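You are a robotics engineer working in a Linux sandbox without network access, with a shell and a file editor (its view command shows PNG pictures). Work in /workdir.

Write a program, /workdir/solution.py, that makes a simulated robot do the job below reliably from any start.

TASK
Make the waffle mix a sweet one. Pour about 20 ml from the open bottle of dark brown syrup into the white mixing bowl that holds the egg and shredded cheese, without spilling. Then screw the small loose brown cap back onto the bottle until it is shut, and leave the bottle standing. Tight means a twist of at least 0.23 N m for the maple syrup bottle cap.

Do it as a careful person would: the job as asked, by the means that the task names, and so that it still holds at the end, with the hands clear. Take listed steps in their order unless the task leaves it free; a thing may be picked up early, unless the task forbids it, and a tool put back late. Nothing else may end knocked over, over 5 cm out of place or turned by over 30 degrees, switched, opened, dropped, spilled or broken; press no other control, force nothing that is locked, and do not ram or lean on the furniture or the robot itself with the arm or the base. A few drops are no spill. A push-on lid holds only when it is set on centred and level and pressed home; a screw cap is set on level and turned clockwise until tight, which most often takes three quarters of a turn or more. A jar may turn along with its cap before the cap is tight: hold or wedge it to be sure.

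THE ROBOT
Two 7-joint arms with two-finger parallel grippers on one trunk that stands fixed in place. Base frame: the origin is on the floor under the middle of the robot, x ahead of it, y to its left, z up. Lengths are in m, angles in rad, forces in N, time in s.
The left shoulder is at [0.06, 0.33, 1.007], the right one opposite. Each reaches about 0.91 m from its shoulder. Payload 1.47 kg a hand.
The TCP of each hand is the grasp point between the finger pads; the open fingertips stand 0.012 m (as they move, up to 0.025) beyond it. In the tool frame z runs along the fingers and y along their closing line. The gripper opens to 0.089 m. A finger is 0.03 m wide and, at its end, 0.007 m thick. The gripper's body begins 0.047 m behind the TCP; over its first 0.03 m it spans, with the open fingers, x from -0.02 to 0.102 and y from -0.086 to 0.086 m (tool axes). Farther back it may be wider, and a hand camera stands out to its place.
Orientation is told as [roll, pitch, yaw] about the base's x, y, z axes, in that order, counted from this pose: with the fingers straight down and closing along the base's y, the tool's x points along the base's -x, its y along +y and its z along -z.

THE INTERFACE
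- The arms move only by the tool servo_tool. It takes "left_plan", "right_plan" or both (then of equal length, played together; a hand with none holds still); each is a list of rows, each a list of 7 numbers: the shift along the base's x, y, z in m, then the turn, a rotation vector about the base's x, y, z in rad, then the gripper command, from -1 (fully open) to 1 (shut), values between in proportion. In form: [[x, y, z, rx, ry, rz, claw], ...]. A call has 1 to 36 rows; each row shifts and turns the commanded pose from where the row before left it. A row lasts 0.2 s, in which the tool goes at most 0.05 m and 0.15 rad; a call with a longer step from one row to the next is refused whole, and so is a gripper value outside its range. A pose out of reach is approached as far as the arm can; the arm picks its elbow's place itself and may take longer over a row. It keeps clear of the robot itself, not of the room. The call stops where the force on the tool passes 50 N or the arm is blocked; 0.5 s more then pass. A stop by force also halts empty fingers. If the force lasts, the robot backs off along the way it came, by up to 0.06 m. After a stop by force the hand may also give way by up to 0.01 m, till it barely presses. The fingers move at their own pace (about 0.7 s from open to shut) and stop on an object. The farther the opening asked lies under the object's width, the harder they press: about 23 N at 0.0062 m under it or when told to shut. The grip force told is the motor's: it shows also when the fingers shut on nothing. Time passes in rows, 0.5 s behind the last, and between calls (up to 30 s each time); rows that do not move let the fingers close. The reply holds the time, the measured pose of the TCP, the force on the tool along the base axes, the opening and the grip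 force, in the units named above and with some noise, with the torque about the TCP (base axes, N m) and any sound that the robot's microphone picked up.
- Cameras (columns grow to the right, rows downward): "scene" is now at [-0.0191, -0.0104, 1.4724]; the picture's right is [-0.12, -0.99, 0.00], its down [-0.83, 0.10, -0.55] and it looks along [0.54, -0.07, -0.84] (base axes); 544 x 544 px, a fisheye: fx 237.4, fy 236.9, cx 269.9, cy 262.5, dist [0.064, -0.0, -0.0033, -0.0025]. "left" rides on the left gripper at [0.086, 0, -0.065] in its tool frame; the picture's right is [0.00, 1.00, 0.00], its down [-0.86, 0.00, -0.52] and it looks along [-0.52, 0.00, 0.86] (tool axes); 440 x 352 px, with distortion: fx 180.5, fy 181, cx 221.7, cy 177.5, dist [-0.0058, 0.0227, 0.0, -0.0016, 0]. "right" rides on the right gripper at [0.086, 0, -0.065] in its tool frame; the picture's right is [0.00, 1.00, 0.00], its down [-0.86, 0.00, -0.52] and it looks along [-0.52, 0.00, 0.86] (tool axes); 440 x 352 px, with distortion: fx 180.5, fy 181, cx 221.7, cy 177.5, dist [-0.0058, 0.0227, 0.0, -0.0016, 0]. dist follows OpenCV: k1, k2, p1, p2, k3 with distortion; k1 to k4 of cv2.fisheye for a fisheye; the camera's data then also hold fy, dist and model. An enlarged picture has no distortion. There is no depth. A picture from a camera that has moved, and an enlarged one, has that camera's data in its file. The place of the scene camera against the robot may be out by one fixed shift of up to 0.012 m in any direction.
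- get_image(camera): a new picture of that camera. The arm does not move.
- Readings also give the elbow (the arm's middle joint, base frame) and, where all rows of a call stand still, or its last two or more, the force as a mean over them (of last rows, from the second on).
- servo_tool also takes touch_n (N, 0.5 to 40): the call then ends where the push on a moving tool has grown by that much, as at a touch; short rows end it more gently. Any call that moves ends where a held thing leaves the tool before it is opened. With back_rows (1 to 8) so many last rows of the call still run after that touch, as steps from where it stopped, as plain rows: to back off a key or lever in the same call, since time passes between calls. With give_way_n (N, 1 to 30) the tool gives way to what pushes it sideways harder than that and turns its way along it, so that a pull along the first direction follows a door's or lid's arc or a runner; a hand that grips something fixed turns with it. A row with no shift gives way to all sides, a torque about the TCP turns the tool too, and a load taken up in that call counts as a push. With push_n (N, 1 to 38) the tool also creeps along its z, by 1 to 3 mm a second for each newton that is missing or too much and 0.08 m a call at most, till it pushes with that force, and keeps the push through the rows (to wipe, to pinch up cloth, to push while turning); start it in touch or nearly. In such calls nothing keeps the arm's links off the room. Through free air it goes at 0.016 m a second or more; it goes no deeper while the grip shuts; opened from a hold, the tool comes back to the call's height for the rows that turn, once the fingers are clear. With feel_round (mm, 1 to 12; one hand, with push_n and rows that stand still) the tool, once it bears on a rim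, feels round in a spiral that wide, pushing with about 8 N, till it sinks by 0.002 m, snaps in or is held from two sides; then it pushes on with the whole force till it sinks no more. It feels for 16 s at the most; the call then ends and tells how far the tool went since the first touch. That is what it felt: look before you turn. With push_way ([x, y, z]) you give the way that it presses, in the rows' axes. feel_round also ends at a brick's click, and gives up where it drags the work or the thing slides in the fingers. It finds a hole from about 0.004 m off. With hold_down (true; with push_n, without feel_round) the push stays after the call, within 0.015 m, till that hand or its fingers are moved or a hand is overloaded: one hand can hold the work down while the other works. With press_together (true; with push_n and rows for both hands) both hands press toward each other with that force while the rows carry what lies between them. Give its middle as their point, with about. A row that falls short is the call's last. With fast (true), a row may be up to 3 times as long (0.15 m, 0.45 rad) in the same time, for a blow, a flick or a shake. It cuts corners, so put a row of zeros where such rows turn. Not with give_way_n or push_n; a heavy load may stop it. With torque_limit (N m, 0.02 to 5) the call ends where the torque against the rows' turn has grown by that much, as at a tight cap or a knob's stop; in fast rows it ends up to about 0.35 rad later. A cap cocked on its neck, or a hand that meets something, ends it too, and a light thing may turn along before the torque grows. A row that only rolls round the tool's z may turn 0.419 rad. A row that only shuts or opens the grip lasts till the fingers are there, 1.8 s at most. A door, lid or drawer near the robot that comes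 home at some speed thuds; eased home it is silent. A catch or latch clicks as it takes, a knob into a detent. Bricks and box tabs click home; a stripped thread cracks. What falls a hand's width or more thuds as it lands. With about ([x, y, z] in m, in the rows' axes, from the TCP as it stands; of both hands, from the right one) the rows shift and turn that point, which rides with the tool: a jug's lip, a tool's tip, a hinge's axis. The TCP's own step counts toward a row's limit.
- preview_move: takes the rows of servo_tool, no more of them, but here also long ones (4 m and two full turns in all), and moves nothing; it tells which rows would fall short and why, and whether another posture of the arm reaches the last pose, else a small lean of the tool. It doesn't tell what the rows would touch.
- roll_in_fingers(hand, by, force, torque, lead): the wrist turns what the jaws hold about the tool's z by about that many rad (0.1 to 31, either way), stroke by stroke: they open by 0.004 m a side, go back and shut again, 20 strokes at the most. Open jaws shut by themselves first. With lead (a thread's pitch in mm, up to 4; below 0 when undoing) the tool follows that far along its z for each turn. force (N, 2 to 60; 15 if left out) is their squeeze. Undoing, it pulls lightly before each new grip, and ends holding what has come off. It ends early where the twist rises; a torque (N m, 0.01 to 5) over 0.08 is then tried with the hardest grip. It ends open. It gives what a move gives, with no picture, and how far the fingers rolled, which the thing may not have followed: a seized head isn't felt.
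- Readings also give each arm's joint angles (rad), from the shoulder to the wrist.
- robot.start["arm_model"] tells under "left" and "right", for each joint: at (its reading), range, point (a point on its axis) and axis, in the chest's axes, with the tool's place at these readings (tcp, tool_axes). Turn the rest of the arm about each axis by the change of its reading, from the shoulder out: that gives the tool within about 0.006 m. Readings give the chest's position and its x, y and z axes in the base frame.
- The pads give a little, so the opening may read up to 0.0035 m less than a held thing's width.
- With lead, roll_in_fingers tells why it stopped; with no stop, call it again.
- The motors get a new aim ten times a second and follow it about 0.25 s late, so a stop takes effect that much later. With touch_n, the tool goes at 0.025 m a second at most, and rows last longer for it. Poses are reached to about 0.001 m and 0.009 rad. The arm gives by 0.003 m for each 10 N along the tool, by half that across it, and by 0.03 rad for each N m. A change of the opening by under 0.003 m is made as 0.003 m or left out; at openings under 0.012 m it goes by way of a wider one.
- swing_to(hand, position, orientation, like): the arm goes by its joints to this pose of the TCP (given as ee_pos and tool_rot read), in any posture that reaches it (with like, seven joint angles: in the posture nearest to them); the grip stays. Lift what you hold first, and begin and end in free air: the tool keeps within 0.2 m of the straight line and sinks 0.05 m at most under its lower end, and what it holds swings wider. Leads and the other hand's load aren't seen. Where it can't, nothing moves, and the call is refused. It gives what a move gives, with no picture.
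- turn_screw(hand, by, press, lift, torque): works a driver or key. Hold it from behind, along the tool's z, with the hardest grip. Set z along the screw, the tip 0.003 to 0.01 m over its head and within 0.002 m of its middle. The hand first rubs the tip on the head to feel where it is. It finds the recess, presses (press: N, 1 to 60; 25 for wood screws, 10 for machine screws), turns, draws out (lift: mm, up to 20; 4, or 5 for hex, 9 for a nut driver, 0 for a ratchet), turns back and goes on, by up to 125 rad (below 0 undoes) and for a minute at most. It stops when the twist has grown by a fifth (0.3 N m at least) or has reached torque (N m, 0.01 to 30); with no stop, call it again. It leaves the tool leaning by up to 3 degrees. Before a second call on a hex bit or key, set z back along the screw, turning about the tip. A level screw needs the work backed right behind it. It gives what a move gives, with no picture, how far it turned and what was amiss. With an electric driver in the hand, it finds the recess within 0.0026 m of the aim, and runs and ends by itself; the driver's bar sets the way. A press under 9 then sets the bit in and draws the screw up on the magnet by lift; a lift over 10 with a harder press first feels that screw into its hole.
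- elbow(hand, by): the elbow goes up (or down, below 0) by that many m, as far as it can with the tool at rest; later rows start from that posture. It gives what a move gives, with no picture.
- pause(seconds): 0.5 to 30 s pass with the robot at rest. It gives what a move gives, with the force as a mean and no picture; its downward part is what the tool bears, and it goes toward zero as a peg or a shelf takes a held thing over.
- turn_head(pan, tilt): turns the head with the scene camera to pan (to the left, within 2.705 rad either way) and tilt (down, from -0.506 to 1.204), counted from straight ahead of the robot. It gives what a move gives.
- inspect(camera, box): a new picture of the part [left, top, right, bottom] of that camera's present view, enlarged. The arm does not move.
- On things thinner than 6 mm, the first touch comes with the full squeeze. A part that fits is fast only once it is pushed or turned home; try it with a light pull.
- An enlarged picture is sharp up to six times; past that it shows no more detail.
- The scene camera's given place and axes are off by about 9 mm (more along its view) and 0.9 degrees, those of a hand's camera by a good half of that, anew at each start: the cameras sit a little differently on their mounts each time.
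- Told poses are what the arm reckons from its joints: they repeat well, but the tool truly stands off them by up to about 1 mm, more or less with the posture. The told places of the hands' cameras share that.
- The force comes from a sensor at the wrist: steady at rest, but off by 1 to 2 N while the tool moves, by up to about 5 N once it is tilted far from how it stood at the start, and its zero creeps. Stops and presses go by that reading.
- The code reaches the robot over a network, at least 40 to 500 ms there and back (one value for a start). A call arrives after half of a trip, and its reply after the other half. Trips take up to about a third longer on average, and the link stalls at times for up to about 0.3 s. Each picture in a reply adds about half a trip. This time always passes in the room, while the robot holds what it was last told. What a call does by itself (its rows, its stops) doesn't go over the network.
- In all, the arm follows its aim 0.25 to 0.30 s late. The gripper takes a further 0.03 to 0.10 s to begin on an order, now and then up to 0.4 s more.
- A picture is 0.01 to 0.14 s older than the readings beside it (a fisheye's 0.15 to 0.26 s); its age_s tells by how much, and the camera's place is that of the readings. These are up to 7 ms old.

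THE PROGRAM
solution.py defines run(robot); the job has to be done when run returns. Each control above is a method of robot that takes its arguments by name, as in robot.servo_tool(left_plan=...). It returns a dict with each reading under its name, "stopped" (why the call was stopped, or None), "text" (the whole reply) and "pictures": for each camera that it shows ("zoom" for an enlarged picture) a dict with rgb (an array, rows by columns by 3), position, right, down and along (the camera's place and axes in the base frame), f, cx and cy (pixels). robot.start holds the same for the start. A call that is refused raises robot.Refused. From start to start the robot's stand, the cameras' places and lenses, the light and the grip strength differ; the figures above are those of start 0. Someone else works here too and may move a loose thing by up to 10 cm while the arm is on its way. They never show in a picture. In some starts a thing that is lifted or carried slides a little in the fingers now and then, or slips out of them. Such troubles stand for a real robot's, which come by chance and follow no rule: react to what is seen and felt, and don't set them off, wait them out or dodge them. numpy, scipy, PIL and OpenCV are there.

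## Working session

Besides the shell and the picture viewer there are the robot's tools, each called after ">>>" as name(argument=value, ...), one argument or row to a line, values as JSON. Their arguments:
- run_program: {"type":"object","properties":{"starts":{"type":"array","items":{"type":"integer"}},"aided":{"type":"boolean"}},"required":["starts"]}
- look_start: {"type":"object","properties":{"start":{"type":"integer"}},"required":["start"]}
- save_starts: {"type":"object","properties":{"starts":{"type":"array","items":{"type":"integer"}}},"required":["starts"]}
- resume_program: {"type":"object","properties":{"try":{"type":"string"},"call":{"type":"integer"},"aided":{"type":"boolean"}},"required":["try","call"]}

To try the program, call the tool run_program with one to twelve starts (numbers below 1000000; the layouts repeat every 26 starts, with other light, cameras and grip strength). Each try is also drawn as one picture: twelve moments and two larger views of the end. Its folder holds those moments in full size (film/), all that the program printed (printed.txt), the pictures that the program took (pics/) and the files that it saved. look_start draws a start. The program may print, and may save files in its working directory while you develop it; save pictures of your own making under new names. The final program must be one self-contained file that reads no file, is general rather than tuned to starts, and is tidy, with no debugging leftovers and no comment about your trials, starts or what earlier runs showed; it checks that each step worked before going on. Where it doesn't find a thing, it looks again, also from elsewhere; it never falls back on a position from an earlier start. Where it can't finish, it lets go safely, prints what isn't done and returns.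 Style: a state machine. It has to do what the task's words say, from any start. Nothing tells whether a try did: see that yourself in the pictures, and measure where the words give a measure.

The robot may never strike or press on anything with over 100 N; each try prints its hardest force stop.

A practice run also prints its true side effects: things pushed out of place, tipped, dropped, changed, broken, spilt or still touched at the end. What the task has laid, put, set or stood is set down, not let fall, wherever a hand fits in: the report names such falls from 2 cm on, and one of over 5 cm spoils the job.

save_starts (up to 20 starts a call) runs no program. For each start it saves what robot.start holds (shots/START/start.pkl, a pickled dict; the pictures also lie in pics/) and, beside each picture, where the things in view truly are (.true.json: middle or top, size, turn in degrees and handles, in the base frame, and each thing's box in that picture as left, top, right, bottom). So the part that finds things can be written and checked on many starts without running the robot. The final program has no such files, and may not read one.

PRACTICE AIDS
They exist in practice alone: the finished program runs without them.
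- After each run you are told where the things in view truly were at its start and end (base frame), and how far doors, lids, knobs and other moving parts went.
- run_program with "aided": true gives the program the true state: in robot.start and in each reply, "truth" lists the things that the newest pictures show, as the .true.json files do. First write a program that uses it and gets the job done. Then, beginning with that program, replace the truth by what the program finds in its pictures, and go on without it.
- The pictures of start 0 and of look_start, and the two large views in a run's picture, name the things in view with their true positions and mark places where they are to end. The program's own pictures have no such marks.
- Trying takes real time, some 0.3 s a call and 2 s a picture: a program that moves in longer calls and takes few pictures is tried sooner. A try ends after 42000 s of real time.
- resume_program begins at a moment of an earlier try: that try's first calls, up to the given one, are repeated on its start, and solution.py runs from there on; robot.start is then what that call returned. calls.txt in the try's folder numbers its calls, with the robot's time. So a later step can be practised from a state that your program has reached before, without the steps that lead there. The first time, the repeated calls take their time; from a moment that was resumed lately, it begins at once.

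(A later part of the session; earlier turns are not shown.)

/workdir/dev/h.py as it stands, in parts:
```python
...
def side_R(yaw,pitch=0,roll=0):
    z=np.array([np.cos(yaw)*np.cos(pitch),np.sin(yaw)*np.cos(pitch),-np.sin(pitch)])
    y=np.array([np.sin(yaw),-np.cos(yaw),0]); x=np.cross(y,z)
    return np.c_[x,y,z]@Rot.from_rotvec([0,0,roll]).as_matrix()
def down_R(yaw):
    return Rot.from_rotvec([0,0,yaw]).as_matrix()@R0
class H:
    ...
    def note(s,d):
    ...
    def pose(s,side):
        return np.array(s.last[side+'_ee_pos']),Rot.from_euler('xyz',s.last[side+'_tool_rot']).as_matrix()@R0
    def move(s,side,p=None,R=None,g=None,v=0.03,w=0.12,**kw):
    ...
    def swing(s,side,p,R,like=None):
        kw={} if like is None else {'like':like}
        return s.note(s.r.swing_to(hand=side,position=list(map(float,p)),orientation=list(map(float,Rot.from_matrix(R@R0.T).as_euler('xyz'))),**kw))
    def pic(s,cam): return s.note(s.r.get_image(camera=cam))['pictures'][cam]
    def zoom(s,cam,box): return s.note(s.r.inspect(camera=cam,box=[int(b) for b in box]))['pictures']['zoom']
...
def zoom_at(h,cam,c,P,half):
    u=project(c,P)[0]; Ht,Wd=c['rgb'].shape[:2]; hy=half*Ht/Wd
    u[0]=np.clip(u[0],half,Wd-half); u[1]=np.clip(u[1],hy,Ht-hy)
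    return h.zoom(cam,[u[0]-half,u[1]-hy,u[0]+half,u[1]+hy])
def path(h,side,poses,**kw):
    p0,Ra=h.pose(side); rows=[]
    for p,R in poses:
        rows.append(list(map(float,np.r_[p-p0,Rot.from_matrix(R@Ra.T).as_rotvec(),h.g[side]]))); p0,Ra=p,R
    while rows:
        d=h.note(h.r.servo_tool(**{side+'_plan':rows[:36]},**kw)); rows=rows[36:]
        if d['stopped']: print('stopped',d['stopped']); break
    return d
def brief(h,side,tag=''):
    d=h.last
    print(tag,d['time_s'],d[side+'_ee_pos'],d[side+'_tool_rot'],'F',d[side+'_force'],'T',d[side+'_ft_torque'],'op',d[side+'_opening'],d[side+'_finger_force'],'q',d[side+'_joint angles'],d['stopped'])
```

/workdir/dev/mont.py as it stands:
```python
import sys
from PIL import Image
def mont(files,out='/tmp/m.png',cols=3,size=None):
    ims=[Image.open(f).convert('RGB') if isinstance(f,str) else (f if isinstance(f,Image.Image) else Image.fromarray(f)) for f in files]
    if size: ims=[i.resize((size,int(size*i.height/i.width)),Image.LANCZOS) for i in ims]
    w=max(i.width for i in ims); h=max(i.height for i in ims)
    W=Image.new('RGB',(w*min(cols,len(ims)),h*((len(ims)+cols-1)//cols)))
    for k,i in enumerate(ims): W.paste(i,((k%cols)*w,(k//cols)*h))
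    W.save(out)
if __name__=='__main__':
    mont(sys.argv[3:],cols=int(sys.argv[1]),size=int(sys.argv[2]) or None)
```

View /tmp/m.png

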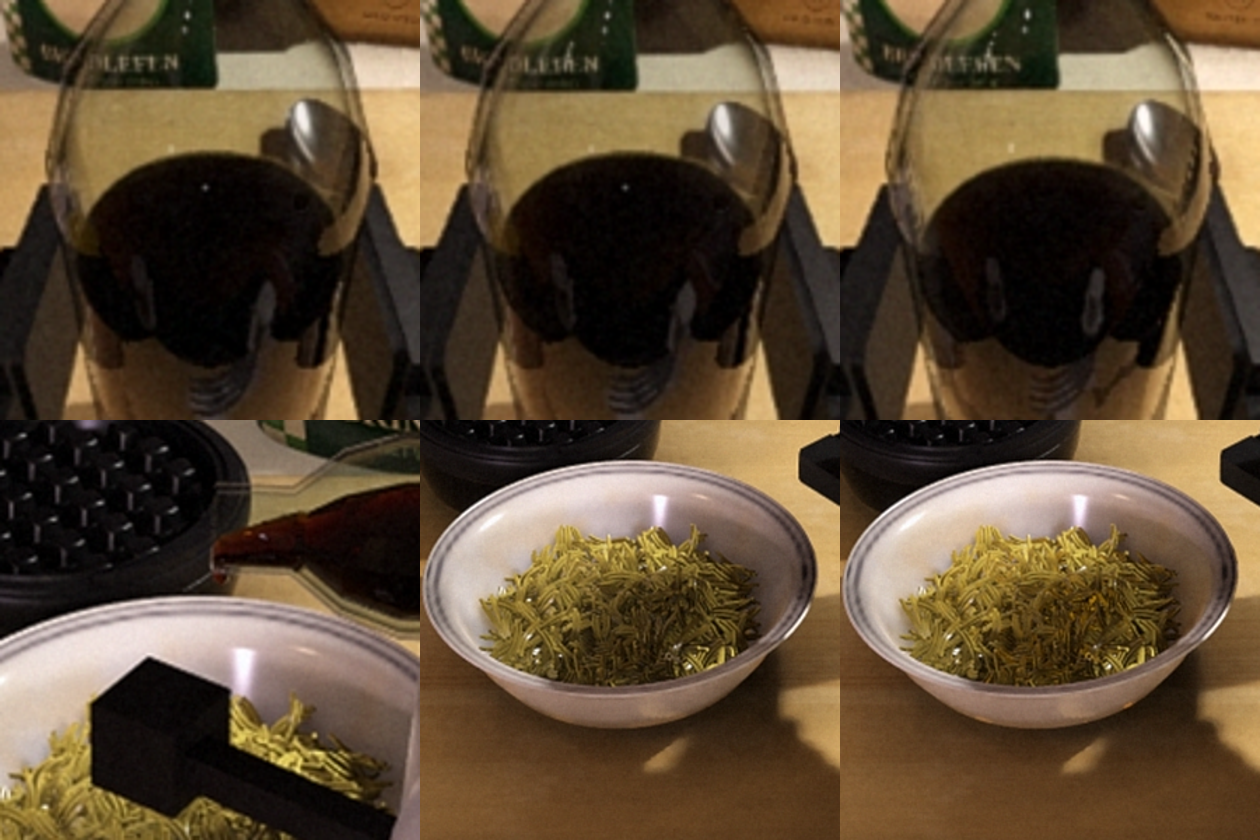

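```bash
cd /workdir; cat > solution.py <<'E'
import sys; sys.path.insert(0,'/workdir/dev')
import warnings; warnings.simplefilter('ignore')
from h import *
def claw(w): return 1-2*w/0.0889
def run(robot):
    h=H(robot)
    d=h.swing('left',[0.5,0.33,1.15],down_R(-np.pi/2),[0,0.3,0,1.3,0,1.5,-1.5])
    d=h.swing('right',[0.52,-0.2,1.15],side_R(0.0,0),[0.5,-0.35,0,2.5,-2.5,0.7,2.6])
    d=h.note(robot.turn_head(pan=0.0,tilt=0.62))
    cs=h.pic('scene')
    B=np.array(h.truth['maple syrup bottle']['centre']); W=np.array(h.truth['white mixing bowl']['centre'])
    C=W+[-0.035,0.131,-0.019]
    RL=down_R(-np.pi/2+0.25)
    h.g['left']=claw(0.05)
    h.move('left',C+[0,0,0.08],RL); brief(h,'left','above')
    c=h.pic('left')
    h.move('left',C+[0,0,0.03],RL)
    c=h.pic('left')
    h.move('left',C+[0,0,0.0],RL,v=0.003,touch_n=3); brief(h,'left','touch')
    h.move('left',h.pose('left')[0]+[0,0,0.004],RL)
    c=h.pic('left')
    h.move('left',g=1); brief(h,'left','grip')
    c=h.pic('left')
    h.move('left',h.pose('left')[0]+[0,0,0.06],RL); brief(h,'left','lift')
    c=h.pic('left'); print(h.truth['maple syrup bottle cap'])
    S=np.array([W[0]-0.10,W[1]+0.125,1.014])
    h.move('left',[S[0]-0.02,S[1]+0.12,1.145],RL); brief(h,'left','wait')
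    R=side_R(0.0,0); G=np.array([B[0],B[1],1.014])
    h.move('right',G-0.14*R[:,2]+[0,0,0.03],R)
    h.move('right',G-0.002*R[:,2],R,v=0.02)
    h.move('right',g=1); brief(h,'right','grip')
    c=h.pic('right')
    h.move('right',h.pose('right')[0]+[0,0,0.075],v=0.015)
    R2=side_R(0.4,0)
    h.move('right',S-0.002*R2[:,2]+[0,0,0.075],R2,v=0.02); brief(h,'right','over')
    h.move('right',S-0.002*R2[:,2]+[0,0,0.01],R2,v=0.02)
    h.move('right',S-0.002*R2[:,2]-[0,0,0.01],R2,v=0.002,touch_n=3); brief(h,'right','down')
    c=h.pic('right'); print(h.truth['maple syrup bottle'])
    h.move('left',[S[0],S[1],1.14],RL); brief(h,'left','hover')
    c=h.pic('right'); c=h.pic('left'); z=zoom_at(h,'scene',cs,S+[0,0,0.06],45)
    print(h.truth['maple syrup bottle cap'])
E
```

```text
(no output)
```

>>> run_program(
  starts=[0],
  aided=true,
)

```text
start 0: the program ran to its end; ended at 42 s after 29 calls; force stops 0; side effects: syrup is still touched; syrup/cap is still touched; picture: runs/008_start0/film.png
truly, at the start (base frame, m): maple syrup bottle middle [0.75, -0.08, 1.016], turned -90.0 degrees; white mixing bowl middle [0.715, 0.069, 0.961], turned -90.0 degrees; steel fork middle [0.652, -0.153, 0.942], turned 74.0 degrees
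truly, at the end (base frame, m): maple syrup bottle middle [0.616, 0.194, 1.016], turned -66.0 degrees; white mixing bowl middle [0.715, 0.069, 0.961], turned -90.0 degrees; maple syrup bottle cap middle [0.615, 0.194, 1.121], turned -90.0 degrees; waffle maker switch middle [0.822, 0.069, 0.952], slid to 0.0 (shut 0.0, open 0.012); mini waffle maker middle [0.87, 0.124, 0.964], turned -56.0 degrees; wooden chopping board middle [0.771, -0.016, 0.924], turned -90.0 degrees; waffle maker lid middle [0.96, 0.185, 1.044], turned to 114.0 degrees (shut 0.0, open 114.0); steel fork middle [0.652, -0.153, 0.942], turned 74.0 degrees; third counter drawer middle [0.808, 0.376, 0.758], slid to 0.0 (shut 0.0, open 0.38); steel spoon middle [0.823, -0.149, 0.942], turned 12.0 degrees; fourth counter drawer middle [0.808, -0.074, 0.758], slid to 0.0 (shut 0.0, open 0.38); shredded cheese bag middle [1.012, -0.006, 1.027]
truly, parts that move: waffle maker lid turns from 0 (shut) to 114 (open) degrees: 114 at the start, 114 to 114 on the way, 114 at the end; third counter drawer slides from 0 (shut) to 380 (open) mm: 0 at the start, 0 to 0 on the way, 0 at the end; fourth counter drawer slides from 0 (shut) to 380 (open) mm: 0 at the start, 0 to 0 on the way, 0 at the end; waffle maker switch slides from 0 (shut) to 12 (open) mm: 0 at the start, 0 to 0 on the way, 0 at the end
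 1.852, 1.597] None
stopped stopped in row 7 (left hand): the force on the tool changed by as much as was asked; the commanded pose now lies on the row's line, as far along as the tool got
touch 17.7 [0.6808, 0.2006, 0.9571] [0.0, -0.004, -1.321] F [-0.3, 0.3, 0.6] T [0.0, -0.03, -0.01] op 0.05 0.4 q [-2.234, -1.161, 1.574, 1.175, 1.192, 1.723, 1.524] stopped in row 7 (left hand): the force on the tool changed by as much as was asked; the commanded pose now lies on the row's line, as far along as the tool got
grip 19.8 [0.6805, 0.2005, 0.9612] [0.003, 0.005, -1.321] F [0.0, -0.2, -0.2] T [0.03, 0.0, 0.0] op 0.0284 23.4 q [-2.238, -1.159, 1.569, 1.161, 1.185, 1.73, 1.531] None
lift 21.0 [0.6802, 0.2, 1.0205] [-0.001, -0.002, -1.323] F [-0.3, -0.4, 0.0] T [0.04, -0.03, 0.0] op 0.0284 22.8 q [-2.34, -1.079, 1.571, 0.969, 1.155, 1.845, 1.595] None
{'name': 'maple syrup bottle cap', 'centre': [0.68, 0.199, 1.002], 'size': [0.029, 0.028, 0.016], 'yaw': -90.0, 'tilt': 1, 'foot_top_z': [0.993, 1.01]}
wait 23.1 [0.5944, 0.3143, 1.1458] [-0.001, -0.002, -1.323] F [-0.1, -0.4, -0.3] T [0.06, 0.0, 0.0] op 0.0284 22.8 q [-2.285, -0.845, 1.384, 1.117, 0.942, 2.002, 1.347] None
grip 30.6 [0.7474, -0.0794, 1.0145] [2.451, 1.571, -0.689] F [1.1, 0.0, -0.1] T [-0.06, 0.0, 0.04] op 0.0544 21.9 q [0.452, 0.469, 0.003, 1.806, -2.499, 0.817, 2.665] None
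over 36.1 [0.6138, 0.1928, 1.0883] [2.103, 1.571, -0.637] F [1.6, -0.3, -3.1] T [0.01, -0.02, 0.13] op 0.0544 22.7 q [0.693, 0.468, 0.182, 1.62, -2.393, 0.698, 2.429] None
stopped stopped in row 9 (right hand): the force on the tool changed by as much as was asked; the commanded pose now lies on the row's line, as far along as the tool got
down 39.9 [0.6135, 0.193, 1.0143] [2.192, 1.571, -0.548] F [1.0, -0.3, -0.3] T [-0.04, -0.06, 0.1] op 0.0544 22.5 q [0.7, 0.567, 0.192, 1.676, -2.498, 0.827, 2.553] stopped in row 9 (right hand): the force on the tool changed by as much as was asked; the commanded pose now lies on the row's line, as far along as the tool got
{'name': 'maple syrup bottle', 'centre': [0.616, 0.194, 1.016], 'size': [0.056, 0.056, 0.165], 'yaw': -66.0, 'tilt': 0, 'foot_top_z': [0.934, 1.099]}
hover 41.5 [0.615, 0.1949, 1.1402] [-0.002, -0.001, -1.32] F [0.0, 0.4, -0.4] T [-0.04, 0.01, 0.0] op 0.0284 23.1 q [-2.285, -0.881, 1.491, 0.878, 1.044, 2.044, 1.641] None
{'name': 'maple syrup bottle cap', 'centre': [0.615, 0.194, 1.121], 'size': [0.029, 0.028, 0.016], 'yaw': -90.0, 'tilt': 1, 'foot_top_z': [1.113, 1.129]}
```

```bash
cd /workdir/runs/008_start0/pics; L=($(ls *left.png)); R=($(ls *right.png)); Z=($(ls *zoom.png)); python3 /workdir/dev/mont.py 3 440 ${L[1]} ${L[3]} ${L[5]} ${L[-1]} ${R[-1]} ${Z[-1]}; head -2 ../printed.txt
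```

```text
above 14.5 [0.6806, 0.2005, 1.0217] [0.0, 0.005, -1.323] F [-0.1, 0.5, -0.1] T [-0.07, -0.02, 0.0] op 0.05 0.0 q [-2.344, -1.086, 1.559, 0.958, 1.164, 1.852, 1.597] None
stopped stopped in row 7 (left hand): the force on the tool changed by as much as was asked; the commanded pose now lies on the row's line, as far along as the tool got
```

View /tmp/m.png

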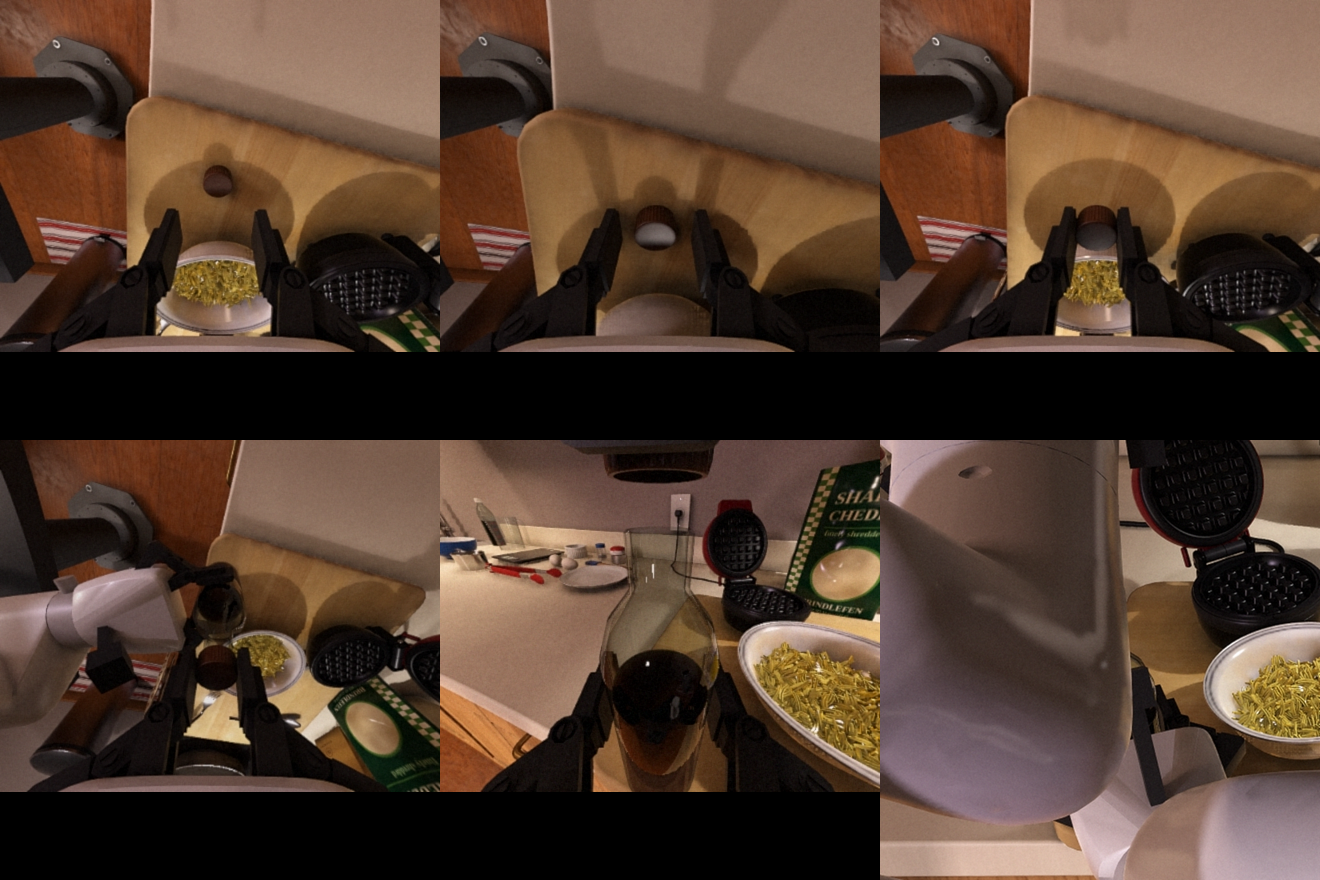

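```bash
cd /workdir; cat > solution.py <<'E'
import sys; sys.path.insert(0,'/workdir/dev')
import warnings; warnings.simplefilter('ignore')
from h import *
def claw(w): return 1-2*w/0.0889
def msg(d): print('>>',[l for l in d['text'].split('\n') if not (l.startswith('left_') or l.startswith('right_') or l.startswith('chest') or l.startswith('head'))])
def run(robot):
    h=H(robot); h.g={'left':1,'right':1}
    S=np.array([0.6155,0.194,1.014]); RL=down_R(-np.pi/2+0.25)
    def st(tag):
        brief(h,'left',tag); c=h.pic('right'); c=h.pic('left'); print(h.truth['maple syrup bottle cap'],h.truth['maple syrup bottle']['yaw'],h.truth['maple syrup bottle']['centre'])
    d=h.move('left',[S[0],S[1],1.105],RL,v=0.002,touch_n=3); msg(d); st('touch')
    d=h.note(robot.servo_tool(left_plan=[[0,0,0,0,0,0,1]]*5,push_n=8)); msg(d); st('push')
    d=h.note(robot.roll_in_fingers(hand='left',by=12,force=15,torque=0.3,lead=3)); msg(d); st('roll')
    h.g['left']=-1
    d=h.move('left',h.pose('left')[0]+[0,0,0.02]); st('up')
E
```

```text
(no output)
```

>>> resume_program(
  try="runs/008_start0",
  call=29,
  aided=true,
)

```text
start 0: the program ran to its end; ended at 73 s after 12 calls; force stops 0; side effects: syrup is still touched; picture: runs/009_start0/film.png
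truly, at the start (base frame, m): maple syrup bottle middle [0.75, -0.08, 1.016], turned -90.0 degrees; white mixing bowl middle [0.715, 0.069, 0.961], turned -90.0 degrees; steel fork middle [0.652, -0.153, 0.942], turned 74.0 degrees
truly, at the end (base frame, m): maple syrup bottle middle [0.616, 0.194, 1.017], turned -66.0 degrees; white mixing bowl middle [0.715, 0.069, 0.961], turned -90.0 degrees; maple syrup bottle cap middle [0.616, 0.194, 1.094], turned -9.0 degrees; mini waffle maker middle [0.87, 0.124, 0.964], turned -56.0 degrees; wooden chopping board middle [0.771, -0.016, 0.924], turned -90.0 degrees; waffle maker lid middle [0.96, 0.185, 1.044], turned to 114.0 degrees (shut 0.0, open 114.0); steel fork middle [0.652, -0.153, 0.942], turned 74.0 degrees; third counter drawer middle [0.808, 0.376, 0.758], slid to 0.0 (shut 0.0, open 0.38); steel spoon middle [0.823, -0.149, 0.942], turned 12.0 degrees; fourth counter drawer middle [0.808, -0.074, 0.758], slid to 0.0 (shut 0.0, open 0.38); shredded cheese bag middle [1.012, -0.006, 1.027]
truly, parts that move: waffle maker lid turns from 0 (shut) to 114 (open) degrees: 114 at the start, 114 to 114 on the way, 114 at the end; third counter drawer slides from 0 (shut) to 380 (open) mm: 0 at the start, 0 to 0 on the way, 0 at the end; fourth counter drawer slides from 0 (shut) to 380 (open) mm: 0 at the start, 0 to 0 on the way, 0 at the end; waffle maker switch slides from 0 (shut) to 12 (open) mm: 0 at the start, 0 to 0 on the way, 0 at the end
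stopped stopped in row 9 (left hand): the force on the tool changed by as much as was asked; the commanded pose now lies on the row's line, as far along as the tool got
>> ['time_s: 44.2', "left joints allow a turn about the tool's z of: [4.887, -1.396]", "stopped in row 9 (left hand): the force on the tool changed by as much as was asked; the commanded pose now lies on the row's line, as far along as the tool got"]
touch 44.2 [0.6146, 0.1939, 1.1262] [-0.002, -0.002, -1.321] F [-0.6, -0.3, 0.3] T [0.02, -0.09, 0.01] op 0.0284 22.9 q [-2.225, -0.899, 1.468, 0.969, 1.031, 2.005, 1.611] stopped in row 9 (left hand): the force on the tool changed by as much as was asked; the commanded pose now lies on the row's line, as far along as the tool got
{'name': 'maple syrup bottle cap', 'centre': [0.615, 0.193, 1.107], 'size': [0.029, 0.028, 0.016], 'yaw': -90.0, 'tilt': 0, 'foot_top_z': [1.099, 1.115]} -66.0 [0.616, 0.194, 1.016]
>> ['time_s: 45.9', "left joints allow a turn about the tool's z of: [4.887, -1.396]"]
push 45.9 [0.6145, 0.194, 1.126] [0.005, -0.003, -1.323] F [0.3, -1.2, 8.2] T [0.01, -0.06, -0.01] op 0.0284 23.3 q [-2.211, -0.901, 1.459, 0.986, 1.03, 1.993, 1.604] None
{'name': 'maple syrup bottle cap', 'centre': [0.615, 0.193, 1.107], 'size': [0.029, 0.028, 0.016], 'yaw': -90.0, 'tilt': 0, 'foot_top_z': [1.099, 1.115]} -66.0 [0.616, 0.194, 1.016]
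>> ['time_s: 72.0', 'fingers rolled: 4.59', 'strokes: 4', 'stopped: the twist at the wrist rose to the torque asked for']
roll 72.0 [0.6154, 0.1943, 1.1132] [-0.005, -0.003, 3.004] F [-0.1, -0.6, 0.1] T [0.08, -0.02, 0.0] op 0.0432 0.1 q [-2.18, -0.791, 1.663, 1.047, 0.829, 1.873, -0.304] the twist at the wrist rose to the torque asked for
{'name': 'maple syrup bottle cap', 'centre': [0.616, 0.194, 1.094], 'size': [0.029, 0.028, 0.016], 'yaw': -9.0, 'tilt': 0, 'foot_top_z': [1.086, 1.102]} -66.0 [0.616, 0.194, 1.017]
up 73.1 [0.6154, 0.194, 1.1331] [-0.005, -0.005, 3.004] F [-0.3, 0.0, -0.2] T [0.0, -0.04, 0.0] op 0.0887 0.1 q [-2.26, -0.784, 1.695, 0.927, 0.84, 1.939, -0.272] None
{'name': 'maple syrup bottle cap', 'centre': [0.616, 0.194, 1.094], 'size': [0.029, 0.028, 0.016], 'yaw': -9.0, 'tilt': 0, 'foot_top_z': [1.086, 1.102]} -66.0 [0.616, 0.194, 1.017]
```

```bash
cd /workdir/runs/009_start0; cat printed.txt | cut -c1-600; cd pics; R=($(ls *right.png)); python3 /workdir/dev/mont.py 4 0 ${R[@]: -4}
```

```text
stopped stopped in row 9 (left hand): the force on the tool changed by as much as was asked; the commanded pose now lies on the row's line, as far along as the tool got
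>> ['time_s: 44.2', "left joints allow a turn about the tool's z of: [4.887, -1.396]", "stopped in row 9 (left hand): the force on the tool changed by as much as was asked; the commanded pose now lies on the row's line, as far along as the tool got"]
touch 44.2 [0.6146, 0.1939, 1.1262] [-0.002, -0.002, -1.321] F [-0.6, -0.3, 0.3] T [0.02, -0.09, 0.01] op 0.0284 22.9 q [-2.225, -0.899, 1.468, 0.969, 1.031, 2.005, 1.611] stopped in row 9 (left hand): the force on the tool changed by as much as was asked; the commanded pose now lies on the row's line, as far along as the tool got
{'name': 'maple syrup bottle cap', 'centre': [0.615, 0.193, 1.107], 'size': [0.029, 0.028, 0.016], 'yaw': -90.0, 'tilt': 0, 'foot_top_z': [1.099, 1.115]} -66.0 [0.616, 0.194, 1.016]
>> ['time_s: 45.9', "left joints allow a turn about the tool's z of: [4.887, -1.396]"]
push 45.9 [0.6145, 0.194, 1.126] [0.005, -0.003, -1.323] F [0.3, -1.2, 8.2] T [0.01, -0.06, -0.01] op 0.0284 23.3 q [-2.211, -0.901, 1.459, 0.986, 1.03, 1.993, 1.604] None
{'name': 'maple syrup bottle cap', 'centre': [0.615, 0.193, 1.107], 'size': [0.029, 0.028, 0.016], 'yaw': -90.0, 'tilt': 0, 'foot_top_z': [1.099, 1.115]} -66.0 [0.616, 0.194, 1.016]
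>> ['time_s: 72.0', 'fingers rolled: 4.59', 'strokes: 4', 'stopped: the twist at the wrist rose to the torque asked for']
roll 72.0 [0.6154, 0.1943, 1.1132] [-0.005, -0.003, 3.004] F [-0.1, -0.6, 0.1] T [0.08, -0.02, 0.0] op 0.0432 0.1 q [-2.18, -0.791, 1.663, 1.047, 0.829, 1.873, -0.304] the twist at the wrist rose to the torque asked for
{'name': 'maple syrup bottle cap', 'centre': [0.616, 0.194, 1.094], 'size': [0.029, 0.028, 0.016], 'yaw': -9.0, 'tilt': 0, 'foot_top_z': [1.086, 1.102]} -66.0 [0.616, 0.194, 1.017]
up 73.1 [0.6154, 0.194, 1.1331] [-0.005, -0.005, 3.004] F [-0.3, 0.0, -0.2] T [0.0, -0.04, 0.0] op 0.0887 0.1 q [-2.26, -0.784, 1.695, 0.927, 0.84, 1.939, -0.272] None
{'name': 'maple syrup bottle cap', 'centre': [0.616, 0.194, 1.094], 'size': [0.029, 0.028, 0.016], 'yaw': -9.0, 'tilt': 0, 'foot_top_z': [1.086, 1.102]} -66.0 [0.616, 0.194, 1.017]
```

View /tmp/m.png

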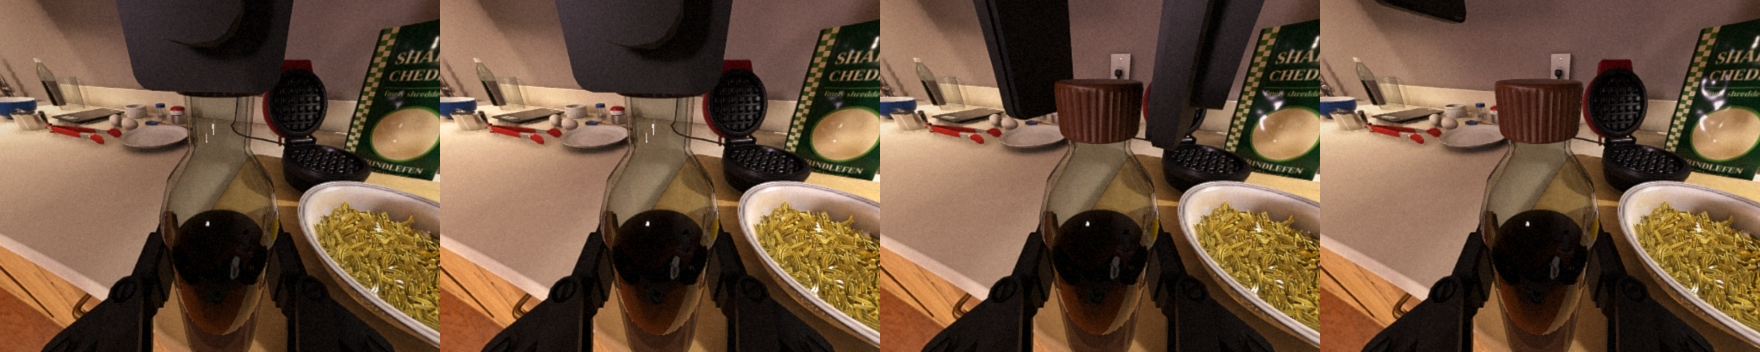

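```bash
cd /workdir; cat >> dev/h.py <<'E'
def claw(w): return 1-2*w/0.0889
def msg(d): print('>>',[l for l in d['text'].split('\n') if not (l.startswith('left') or l.startswith('right') or l.startswith('chest') or l.startswith('head'))])
import warnings; warnings.simplefilter('ignore')
E
cat > solution.py <<'E'
import sys; sys.path.insert(0,'/workdir/dev')
from h import *
def run(robot):
    h=H(robot); h.g={'left':1,'right':1}
    S=np.array([0.6158,0.1945,1.014]); RL=down_R(-np.pi/2+0.25)
    for off in [(0,0),(2,0),(0,-2),(-3,2),(3,3),(-5,0),(0,6),(6,-5)]:
        T=S+np.r_[np.array(off)/1000,0]
        h.move('left',[T[0],T[1],1.132],RL,v=0.01)
        d=h.note(robot.servo_tool(left_plan=[[0,0,-0.002,0,0,0,1]]*12,touch_n=3)); p=d['left_ee_pos']; t0=d['time_s']
        d=h.note(robot.servo_tool(left_plan=[[0,0,0,0,0,0,1]]*5,push_n=10,feel_round=6)); msg(d)
        c=h.pic('right'); t=h.truth['maple syrup bottle cap']; b=h.truth['maple syrup bottle']
        print(off,p,d['left_ee_pos'],d['left_force'],round(d['time_s']-t0,1),'cap',t['centre'],t['tilt'],'bot',b['centre'],b['tilt'])
        h.note(robot.servo_tool(left_plan=[[0,0,(1.134-d['left_ee_pos'][2])/4,0,0,0,1]]*4))
E
```

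```text
(no output)
```

>>> resume_program(
  try="runs/008_start0",
  call=29,
  aided=true,
)

```text
start 0: the program ran to its end; ended at 218 s after 40 calls; force stops 0; side effects: syrup is still touched; syrup/cap is still touched; picture: runs/010_start0/film.png
truly, at the start (base frame, m): maple syrup bottle middle [0.75, -0.08, 1.016], turned -90.0 degrees; white mixing bowl middle [0.715, 0.069, 0.961], turned -90.0 degrees; steel fork middle [0.652, -0.153, 0.942], turned 74.0 degrees
truly, at the end (base frame, m): maple syrup bottle middle [0.625, 0.191, 1.032], turned -55.0 degrees; white mixing bowl middle [0.715, 0.069, 0.961], turned -90.0 degrees; maple syrup bottle cap middle [0.625, 0.19, 1.112], turned -88.0 degrees; waffle maker switch middle [0.822, 0.069, 0.952], slid to 0.0 (shut 0.0, open 0.012); mini waffle maker middle [0.87, 0.124, 0.964], turned -56.0 degrees; wooden chopping board middle [0.771, -0.016, 0.924], turned -90.0 degrees; waffle maker lid middle [0.96, 0.185, 1.044], turned to 114.0 degrees (shut 0.0, open 114.0); steel fork middle [0.652, -0.153, 0.942], turned 74.0 degrees; third counter drawer middle [0.808, 0.376, 0.758], slid to 0.0 (shut 0.0, open 0.38); steel spoon middle [0.823, -0.149, 0.942], turned 12.0 degrees; fourth counter drawer middle [0.808, -0.074, 0.758], slid to 0.0 (shut 0.0, open 0.38); shredded cheese bag middle [1.012, -0.006, 1.027]
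truly, parts that move: waffle maker switch slides from 0 (shut) to 12 (open) mm: 0 at the start, 0 to 0 on the way, 0 at the end; waffle maker lid turns from 0 (shut) to 114 (open) degrees: 114 at the start, 114 to 114 on the way, 114 at the end; third counter drawer slides from 0 (shut) to 380 (open) mm: 0 at the start, 0 to 0 on the way, 0 at the end; fourth counter drawer slides from 0 (shut) to 380 (open) mm: 0 at the start, 0 to 0 on the way, 0 at the end
>> ['time_s: 62.5', 'the left tool went since the first touch: [0.0058, 0.0005, 0.0]']
(0, 0) [0.6159, 0.1945, 1.1161] [0.6215, 0.1952, 1.1163] [-5.7, 0.3, 7.7] 17.3 cap [0.622, 0.195, 1.098] 2 bot [0.619, 0.194, 1.017] 2
>> ['time_s: 85.7', 'the left tool went since the first touch: [0.006, 0.0, -0.0001]']
(2, 0) [0.6178, 0.1953, 1.1159] [0.6237, 0.1952, 1.116] [-6.4, -0.2, 8.0] 17.2 cap [0.624, 0.195, 1.098] 2 bot [0.621, 0.194, 1.018] 3
>> ['time_s: 108.3', 'the left tool went since the first touch: [0.0018, -0.0047, 0.0001]']
(0, -2) [0.6166, 0.1944, 1.1153] [0.6186, 0.19, 1.1156] [1.2, 8.3, 6.8] 17.1 cap [0.619, 0.189, 1.097] 1 bot [0.619, 0.191, 1.017] 1
>> ['time_s: 130.6', 'the left tool went since the first touch: [0.0052, 0.0017, -0.0005]']
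(-3, 2) [0.6127, 0.1932, 1.1199] [0.6168, 0.1948, 1.1161] [-4.4, -3.0, 7.8] 17.4 cap [0.617, 0.194, 1.097] 1 bot [0.618, 0.194, 1.017] 1
>> ['time_s: 152.0', 'the left tool went since the first touch: [0.0018, 0.0004, -0.0012]']
(3, 3) [0.618, 0.1955, 1.1273] [0.6196, 0.1963, 1.1224] [-1.9, -2.4, 8.1] 17.4 cap [0.62, 0.195, 1.104] 0 bot [0.619, 0.195, 1.023] 0
>> ['time_s: 173.4', 'the left tool went since the first touch: [0.0028, 0.0015, -0.0002]']
(-5, 0) [0.6125, 0.1971, 1.1279] [0.6144, 0.1981, 1.1234] [-1.5, -3.5, 8.1] 17.3 cap [0.615, 0.197, 1.104] 1 bot [0.616, 0.197, 1.024] 1
>> ['time_s: 194.8', 'the left tool went since the first touch: [-0.0015, 0.0016, -0.0022]']
(0, 6) [0.6147, 0.1989, 1.1299] [0.6129, 0.2008, 1.1244] [-0.5, -4.0, 8.2] 17.4 cap [0.613, 0.2, 1.106] 1 bot [0.615, 0.2, 1.025] 1
>> ['time_s: 216.0', 'the left tool went since the first touch: [0.0031, -0.0021, -0.0009]']
(6, -5) [0.6211, 0.1933, 1.1292] [0.6239, 0.1914, 1.1255] [-4.1, -0.6, 8.0] 17.4 cap [0.624, 0.19, 1.107] 1 bot [0.624, 0.191, 1.026] 1
```

```bash
cd /workdir/runs/010_start0; cat printed.txt | cut -c1-500 | head -8
```

```text
>> ['time_s: 62.5', 'the left tool went since the first touch: [0.0058, 0.0005, 0.0]']
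(0, 0) [0.6159, 0.1945, 1.1161] [0.6215, 0.1952, 1.1163] [-5.7, 0.3, 7.7] 17.3 cap [0.622, 0.195, 1.098] 2 bot [0.619, 0.194, 1.017] 2
>> ['time_s: 85.7', 'the left tool went since the first touch: [0.006, 0.0, -0.0001]']
(2, 0) [0.6178, 0.1953, 1.1159] [0.6237, 0.1952, 1.116] [-6.4, -0.2, 8.0] 17.2 cap [0.624, 0.195, 1.098] 2 bot [0.621, 0.194, 1.018] 3
>> ['time_s: 108.3', 'the left tool went since the first touch: [0.0018, -0.0047, 0.0001]']
(0, -2) [0.6166, 0.1944, 1.1153] [0.6186, 0.19, 1.1156] [1.2, 8.3, 6.8] 17.1 cap [0.619, 0.189, 1.097] 1 bot [0.619, 0.191, 1.017] 1
>> ['time_s: 130.6', 'the left tool went since the first touch: [0.0052, 0.0017, -0.0005]']
(-3, 2) [0.6127, 0.1932, 1.1199] [0.6168, 0.1948, 1.1161] [-4.4, -3.0, 7.8] 17.4 cap [0.617, 0.194, 1.097] 1 bot [0.618, 0.194, 1.017] 1
```

```bash
cd /workdir; cat > solution.py <<'E'
import sys; sys.path.insert(0,'/workdir/dev')
from h import *
BN,WN,CN='maple syrup bottle','white mixing bowl','maple syrup bottle cap'
def run(robot):
    h=H(robot); log=[]
    rng=np.random.default_rng(int(abs(robot.start['left_ee_pos'][0])*1e4))
    def T(n): return np.array(h.truth[n]['centre'])
    def keep(tag,c):
        log.append(dict(tag=tag,pic=c,truth=json.loads(json.dumps(h.truth)),read={k:v for k,v in h.last.items() if k not in('pictures','truth','text','arm_model')}))
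        return c
    def st(tag,n,side):
        t=h.truth.get(n)
        if t is None: print(tag,'not seen'); return
        p,R=h.pose(side); print(tag,h.last['time_s'],t['centre'],t['tilt'],'in tool',((np.array(t['centre'])-p)@R*1000).round(1),h.last[side+'_opening'])
    try:
        h.swing('left',[0.42,0.36,1.2],down_R(-np.pi/2),[0,-0.2,0,1.3,0,1.5,1.6]); brief(h,'left')
        h.swing('right',[0.5,-0.3,1.17],side_R(-0.2,0),[0.3,-0.5,0,2.5,-2.5,0.7,2.6])
        h.note(robot.turn_head(pan=0.0,tilt=0.62))
        cs=keep('scene',h.pic('scene'))
        keep('scene_zoom',zoom_at(h,'scene',cs,T(WN),85))
        B=T(BN); W=T(WN); print('start',B,W)
        RL=down_R(-np.pi/2)
        h.move('left',[W[0]-0.09,W[1]+0.17,1.12],RL); brief(h,'left')
        keep('left_watch',h.pic('left'))
        az=np.arctan2(B[1]+0.33,B[0]-0.06); yaw=az-0.3; R=side_R(yaw)
        G=np.array([B[0],B[1],1.014])
        h.move('right',G-0.15*R[:,2]+[0,0,0.09],R)
        c=keep('right_far',h.pic('right')); print('far',T(BN),T(WN))
        B=T(BN); G=np.array([B[0],B[1],1.014])
        h.move('right',G-0.06*R[:,2]+[0,0,0.05],R)
        c=keep('right_near',h.pic('right')); print('near',T(BN),T(WN))
        keep('right_near_zoom',zoom_at(h,'right',c,T(BN)-[0,0,0.025],80))
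        B=T(BN); G=np.array([B[0],B[1],1.014])
        h.move('right',G-0.002*R[:,2],R,v=0.02)
        keep('right_at',h.pic('right')); st('at',BN,'right')
        h.move('right',g=1)
        keep('right_grip',h.pic('right')); st('grip',BN,'right')
        f0=h.note(robot.pause(seconds=3))['right_mean force']
        p0=h.pose('right')[0]+[0,0,0.04]
        h.move('right',p0,v=0.01)
        f1=h.note(robot.pause(seconds=3))['right_mean force']; print('weight',f0[2]-f1[2])
        keep('right_lift',h.pic('right')); st('lift',BN,'right')
        h.pic('left'); W=T(WN)
        P=np.array([W[0],W[1],1.055])+0.095*R[:,1]; n=20
        def tilt(t): return side_R(yaw,0,-np.radians(t))
        path(h,'right',[(p0+(P-p0)*(k/n)**1.5,tilt(60*k/n)) for k in range(1,n+1)])
        keep('right_tilt',h.pic('right')); st('tilt',BN,'right')
        keep('left_tilt',h.pic('left')); print('bowl',T(WN))
        path(h,'right',[(p0+(P-p0)*(k/n)**1.5,tilt(60*k/n)) for k in range(n-1,-1,-1)])
        keep('right_back',h.pic('right')); st('back',BN,'right')
        h.move('right',p0-[0,0,0.05],R,v=0.004,touch_n=3)
        h.move('right',g=-1)
        h.move('right',G-0.06*R[:,2]+[0,0,0.05],R)
        c=keep('right_near2',h.pic('right')); print('near',T(BN),T(WN))
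        keep('right_near2_zoom',zoom_at(h,'right',c,T(BN)-[0,0,0.025],80))
        h.pic('left'); C=T(CN); print('cap',C)
        h.g['left']=claw(0.055)
        h.move('left',C+[0,0,0.08],RL)
        c=keep('left_above',h.pic('left')); C=T(CN); print('cap',C)
        keep('left_above_zoom',zoom_at(h,'left',c,C,40))
        h.move('left',C+[0,0,0.04],RL)
        c=keep('left_low',h.pic('left')); C=T(CN); print('cap',C)
        h.move('left',C,RL,v=0.003,touch_n=3)
        h.move('left',h.pose('left')[0]+[0,0,0.005],RL)
        h.move('left',g=1); keep('left_grip',h.pic('left')); st('cgrip',CN,'left')
        h.move('left',h.pose('left')[0]+[0,0,0.06],RL)
        keep('left_lift',h.pic('left')); st('clift',CN,'left')
        W0=np.array(log[0]['truth'][WN]['centre'])
        S=np.array([W0[0]-0.10,W0[1]+0.125,1.014])
        RL=down_R(-np.pi/2+0.4)
        h.move('left',[S[0]-0.02,S[1]+0.12,1.145],RL)
        keep('left_wait',h.pic('left')); st('cwait',CN,'left')
        h.pic('right'); B=T(BN); G=np.array([B[0],B[1],1.014])
        h.move('right',G-0.002*R[:,2],R,v=0.02); h.move('right',g=1)
        h.move('right',h.pose('right')[0]+[0,0,0.075],v=0.015)
        R2=side_R(0.42,0)
        h.move('right',S-0.002*R2[:,2]+[0,0,0.075],R2,v=0.02)
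        keep('right_over',h.pic('right')); st('over',BN,'right')
        h.move('right',S-0.002*R2[:,2]+[0,0,0.03],R2,v=0.02)
        h.move('right',S-0.002*R2[:,2]-[0,0,0.01],R2,v=0.004,touch_n=3)
        h.move('right',g=claw(0.066)); h.move('right',S-0.002*R2[:,2],R2)
        keep('right_spot_open',h.pic('right'))
        h.move('right',g=1)
        c=keep('right_spot',h.pic('right')); st('spot',BN,'right')
        keep('right_spot_zoom',h.zoom('right',[110,40,330,216]))
        keep('right_spot_zoom2',h.zoom('right',[120,150,320,310]))
        a=rng.uniform(0,6.28); off=rng.uniform(0.0015,0.005)*np.array([np.cos(a),np.sin(a),0])
        B=T(BN); h.move('left',np.r_[B[:2],1.135]+off,RL); brief(h,'left','hover')
        keep('right_hover',h.pic('right')); keep('right_hover_zoom',h.zoom('right',[130,0,310,144])); keep('left_hover',h.pic('left')); st('hover',CN,'left')
        print('offset',(T(CN)-T(BN))[:2]*1000,off*1000)
        d=h.note(robot.servo_tool(left_plan=[[0,0,-0.002,0,0,0,1]]*12,touch_n=3)); print('touch',d['left_ee_pos'],d['time_s'])
        if d['left_ee_pos'][2]>1.122:
            d=h.note(robot.servo_tool(left_plan=[[0,0,0,0,0,0,1]]*5,push_n=8,feel_round=6)); msg(d)
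        keep('right_seated',h.pic('right')); st('seated',CN,'left'); st('seated',BN,'right')
        d=h.note(robot.roll_in_fingers(hand='left',by=12,force=15,torque=0.35,lead=3)); msg(d); brief(h,'left')
        keep('right_done',h.pic('right')); st('done',CN,'left'); st('done',BN,'right')
    finally:
        pickle.dump(log,open('log.pkl','wb'))
E
```

```text
(no output)
```

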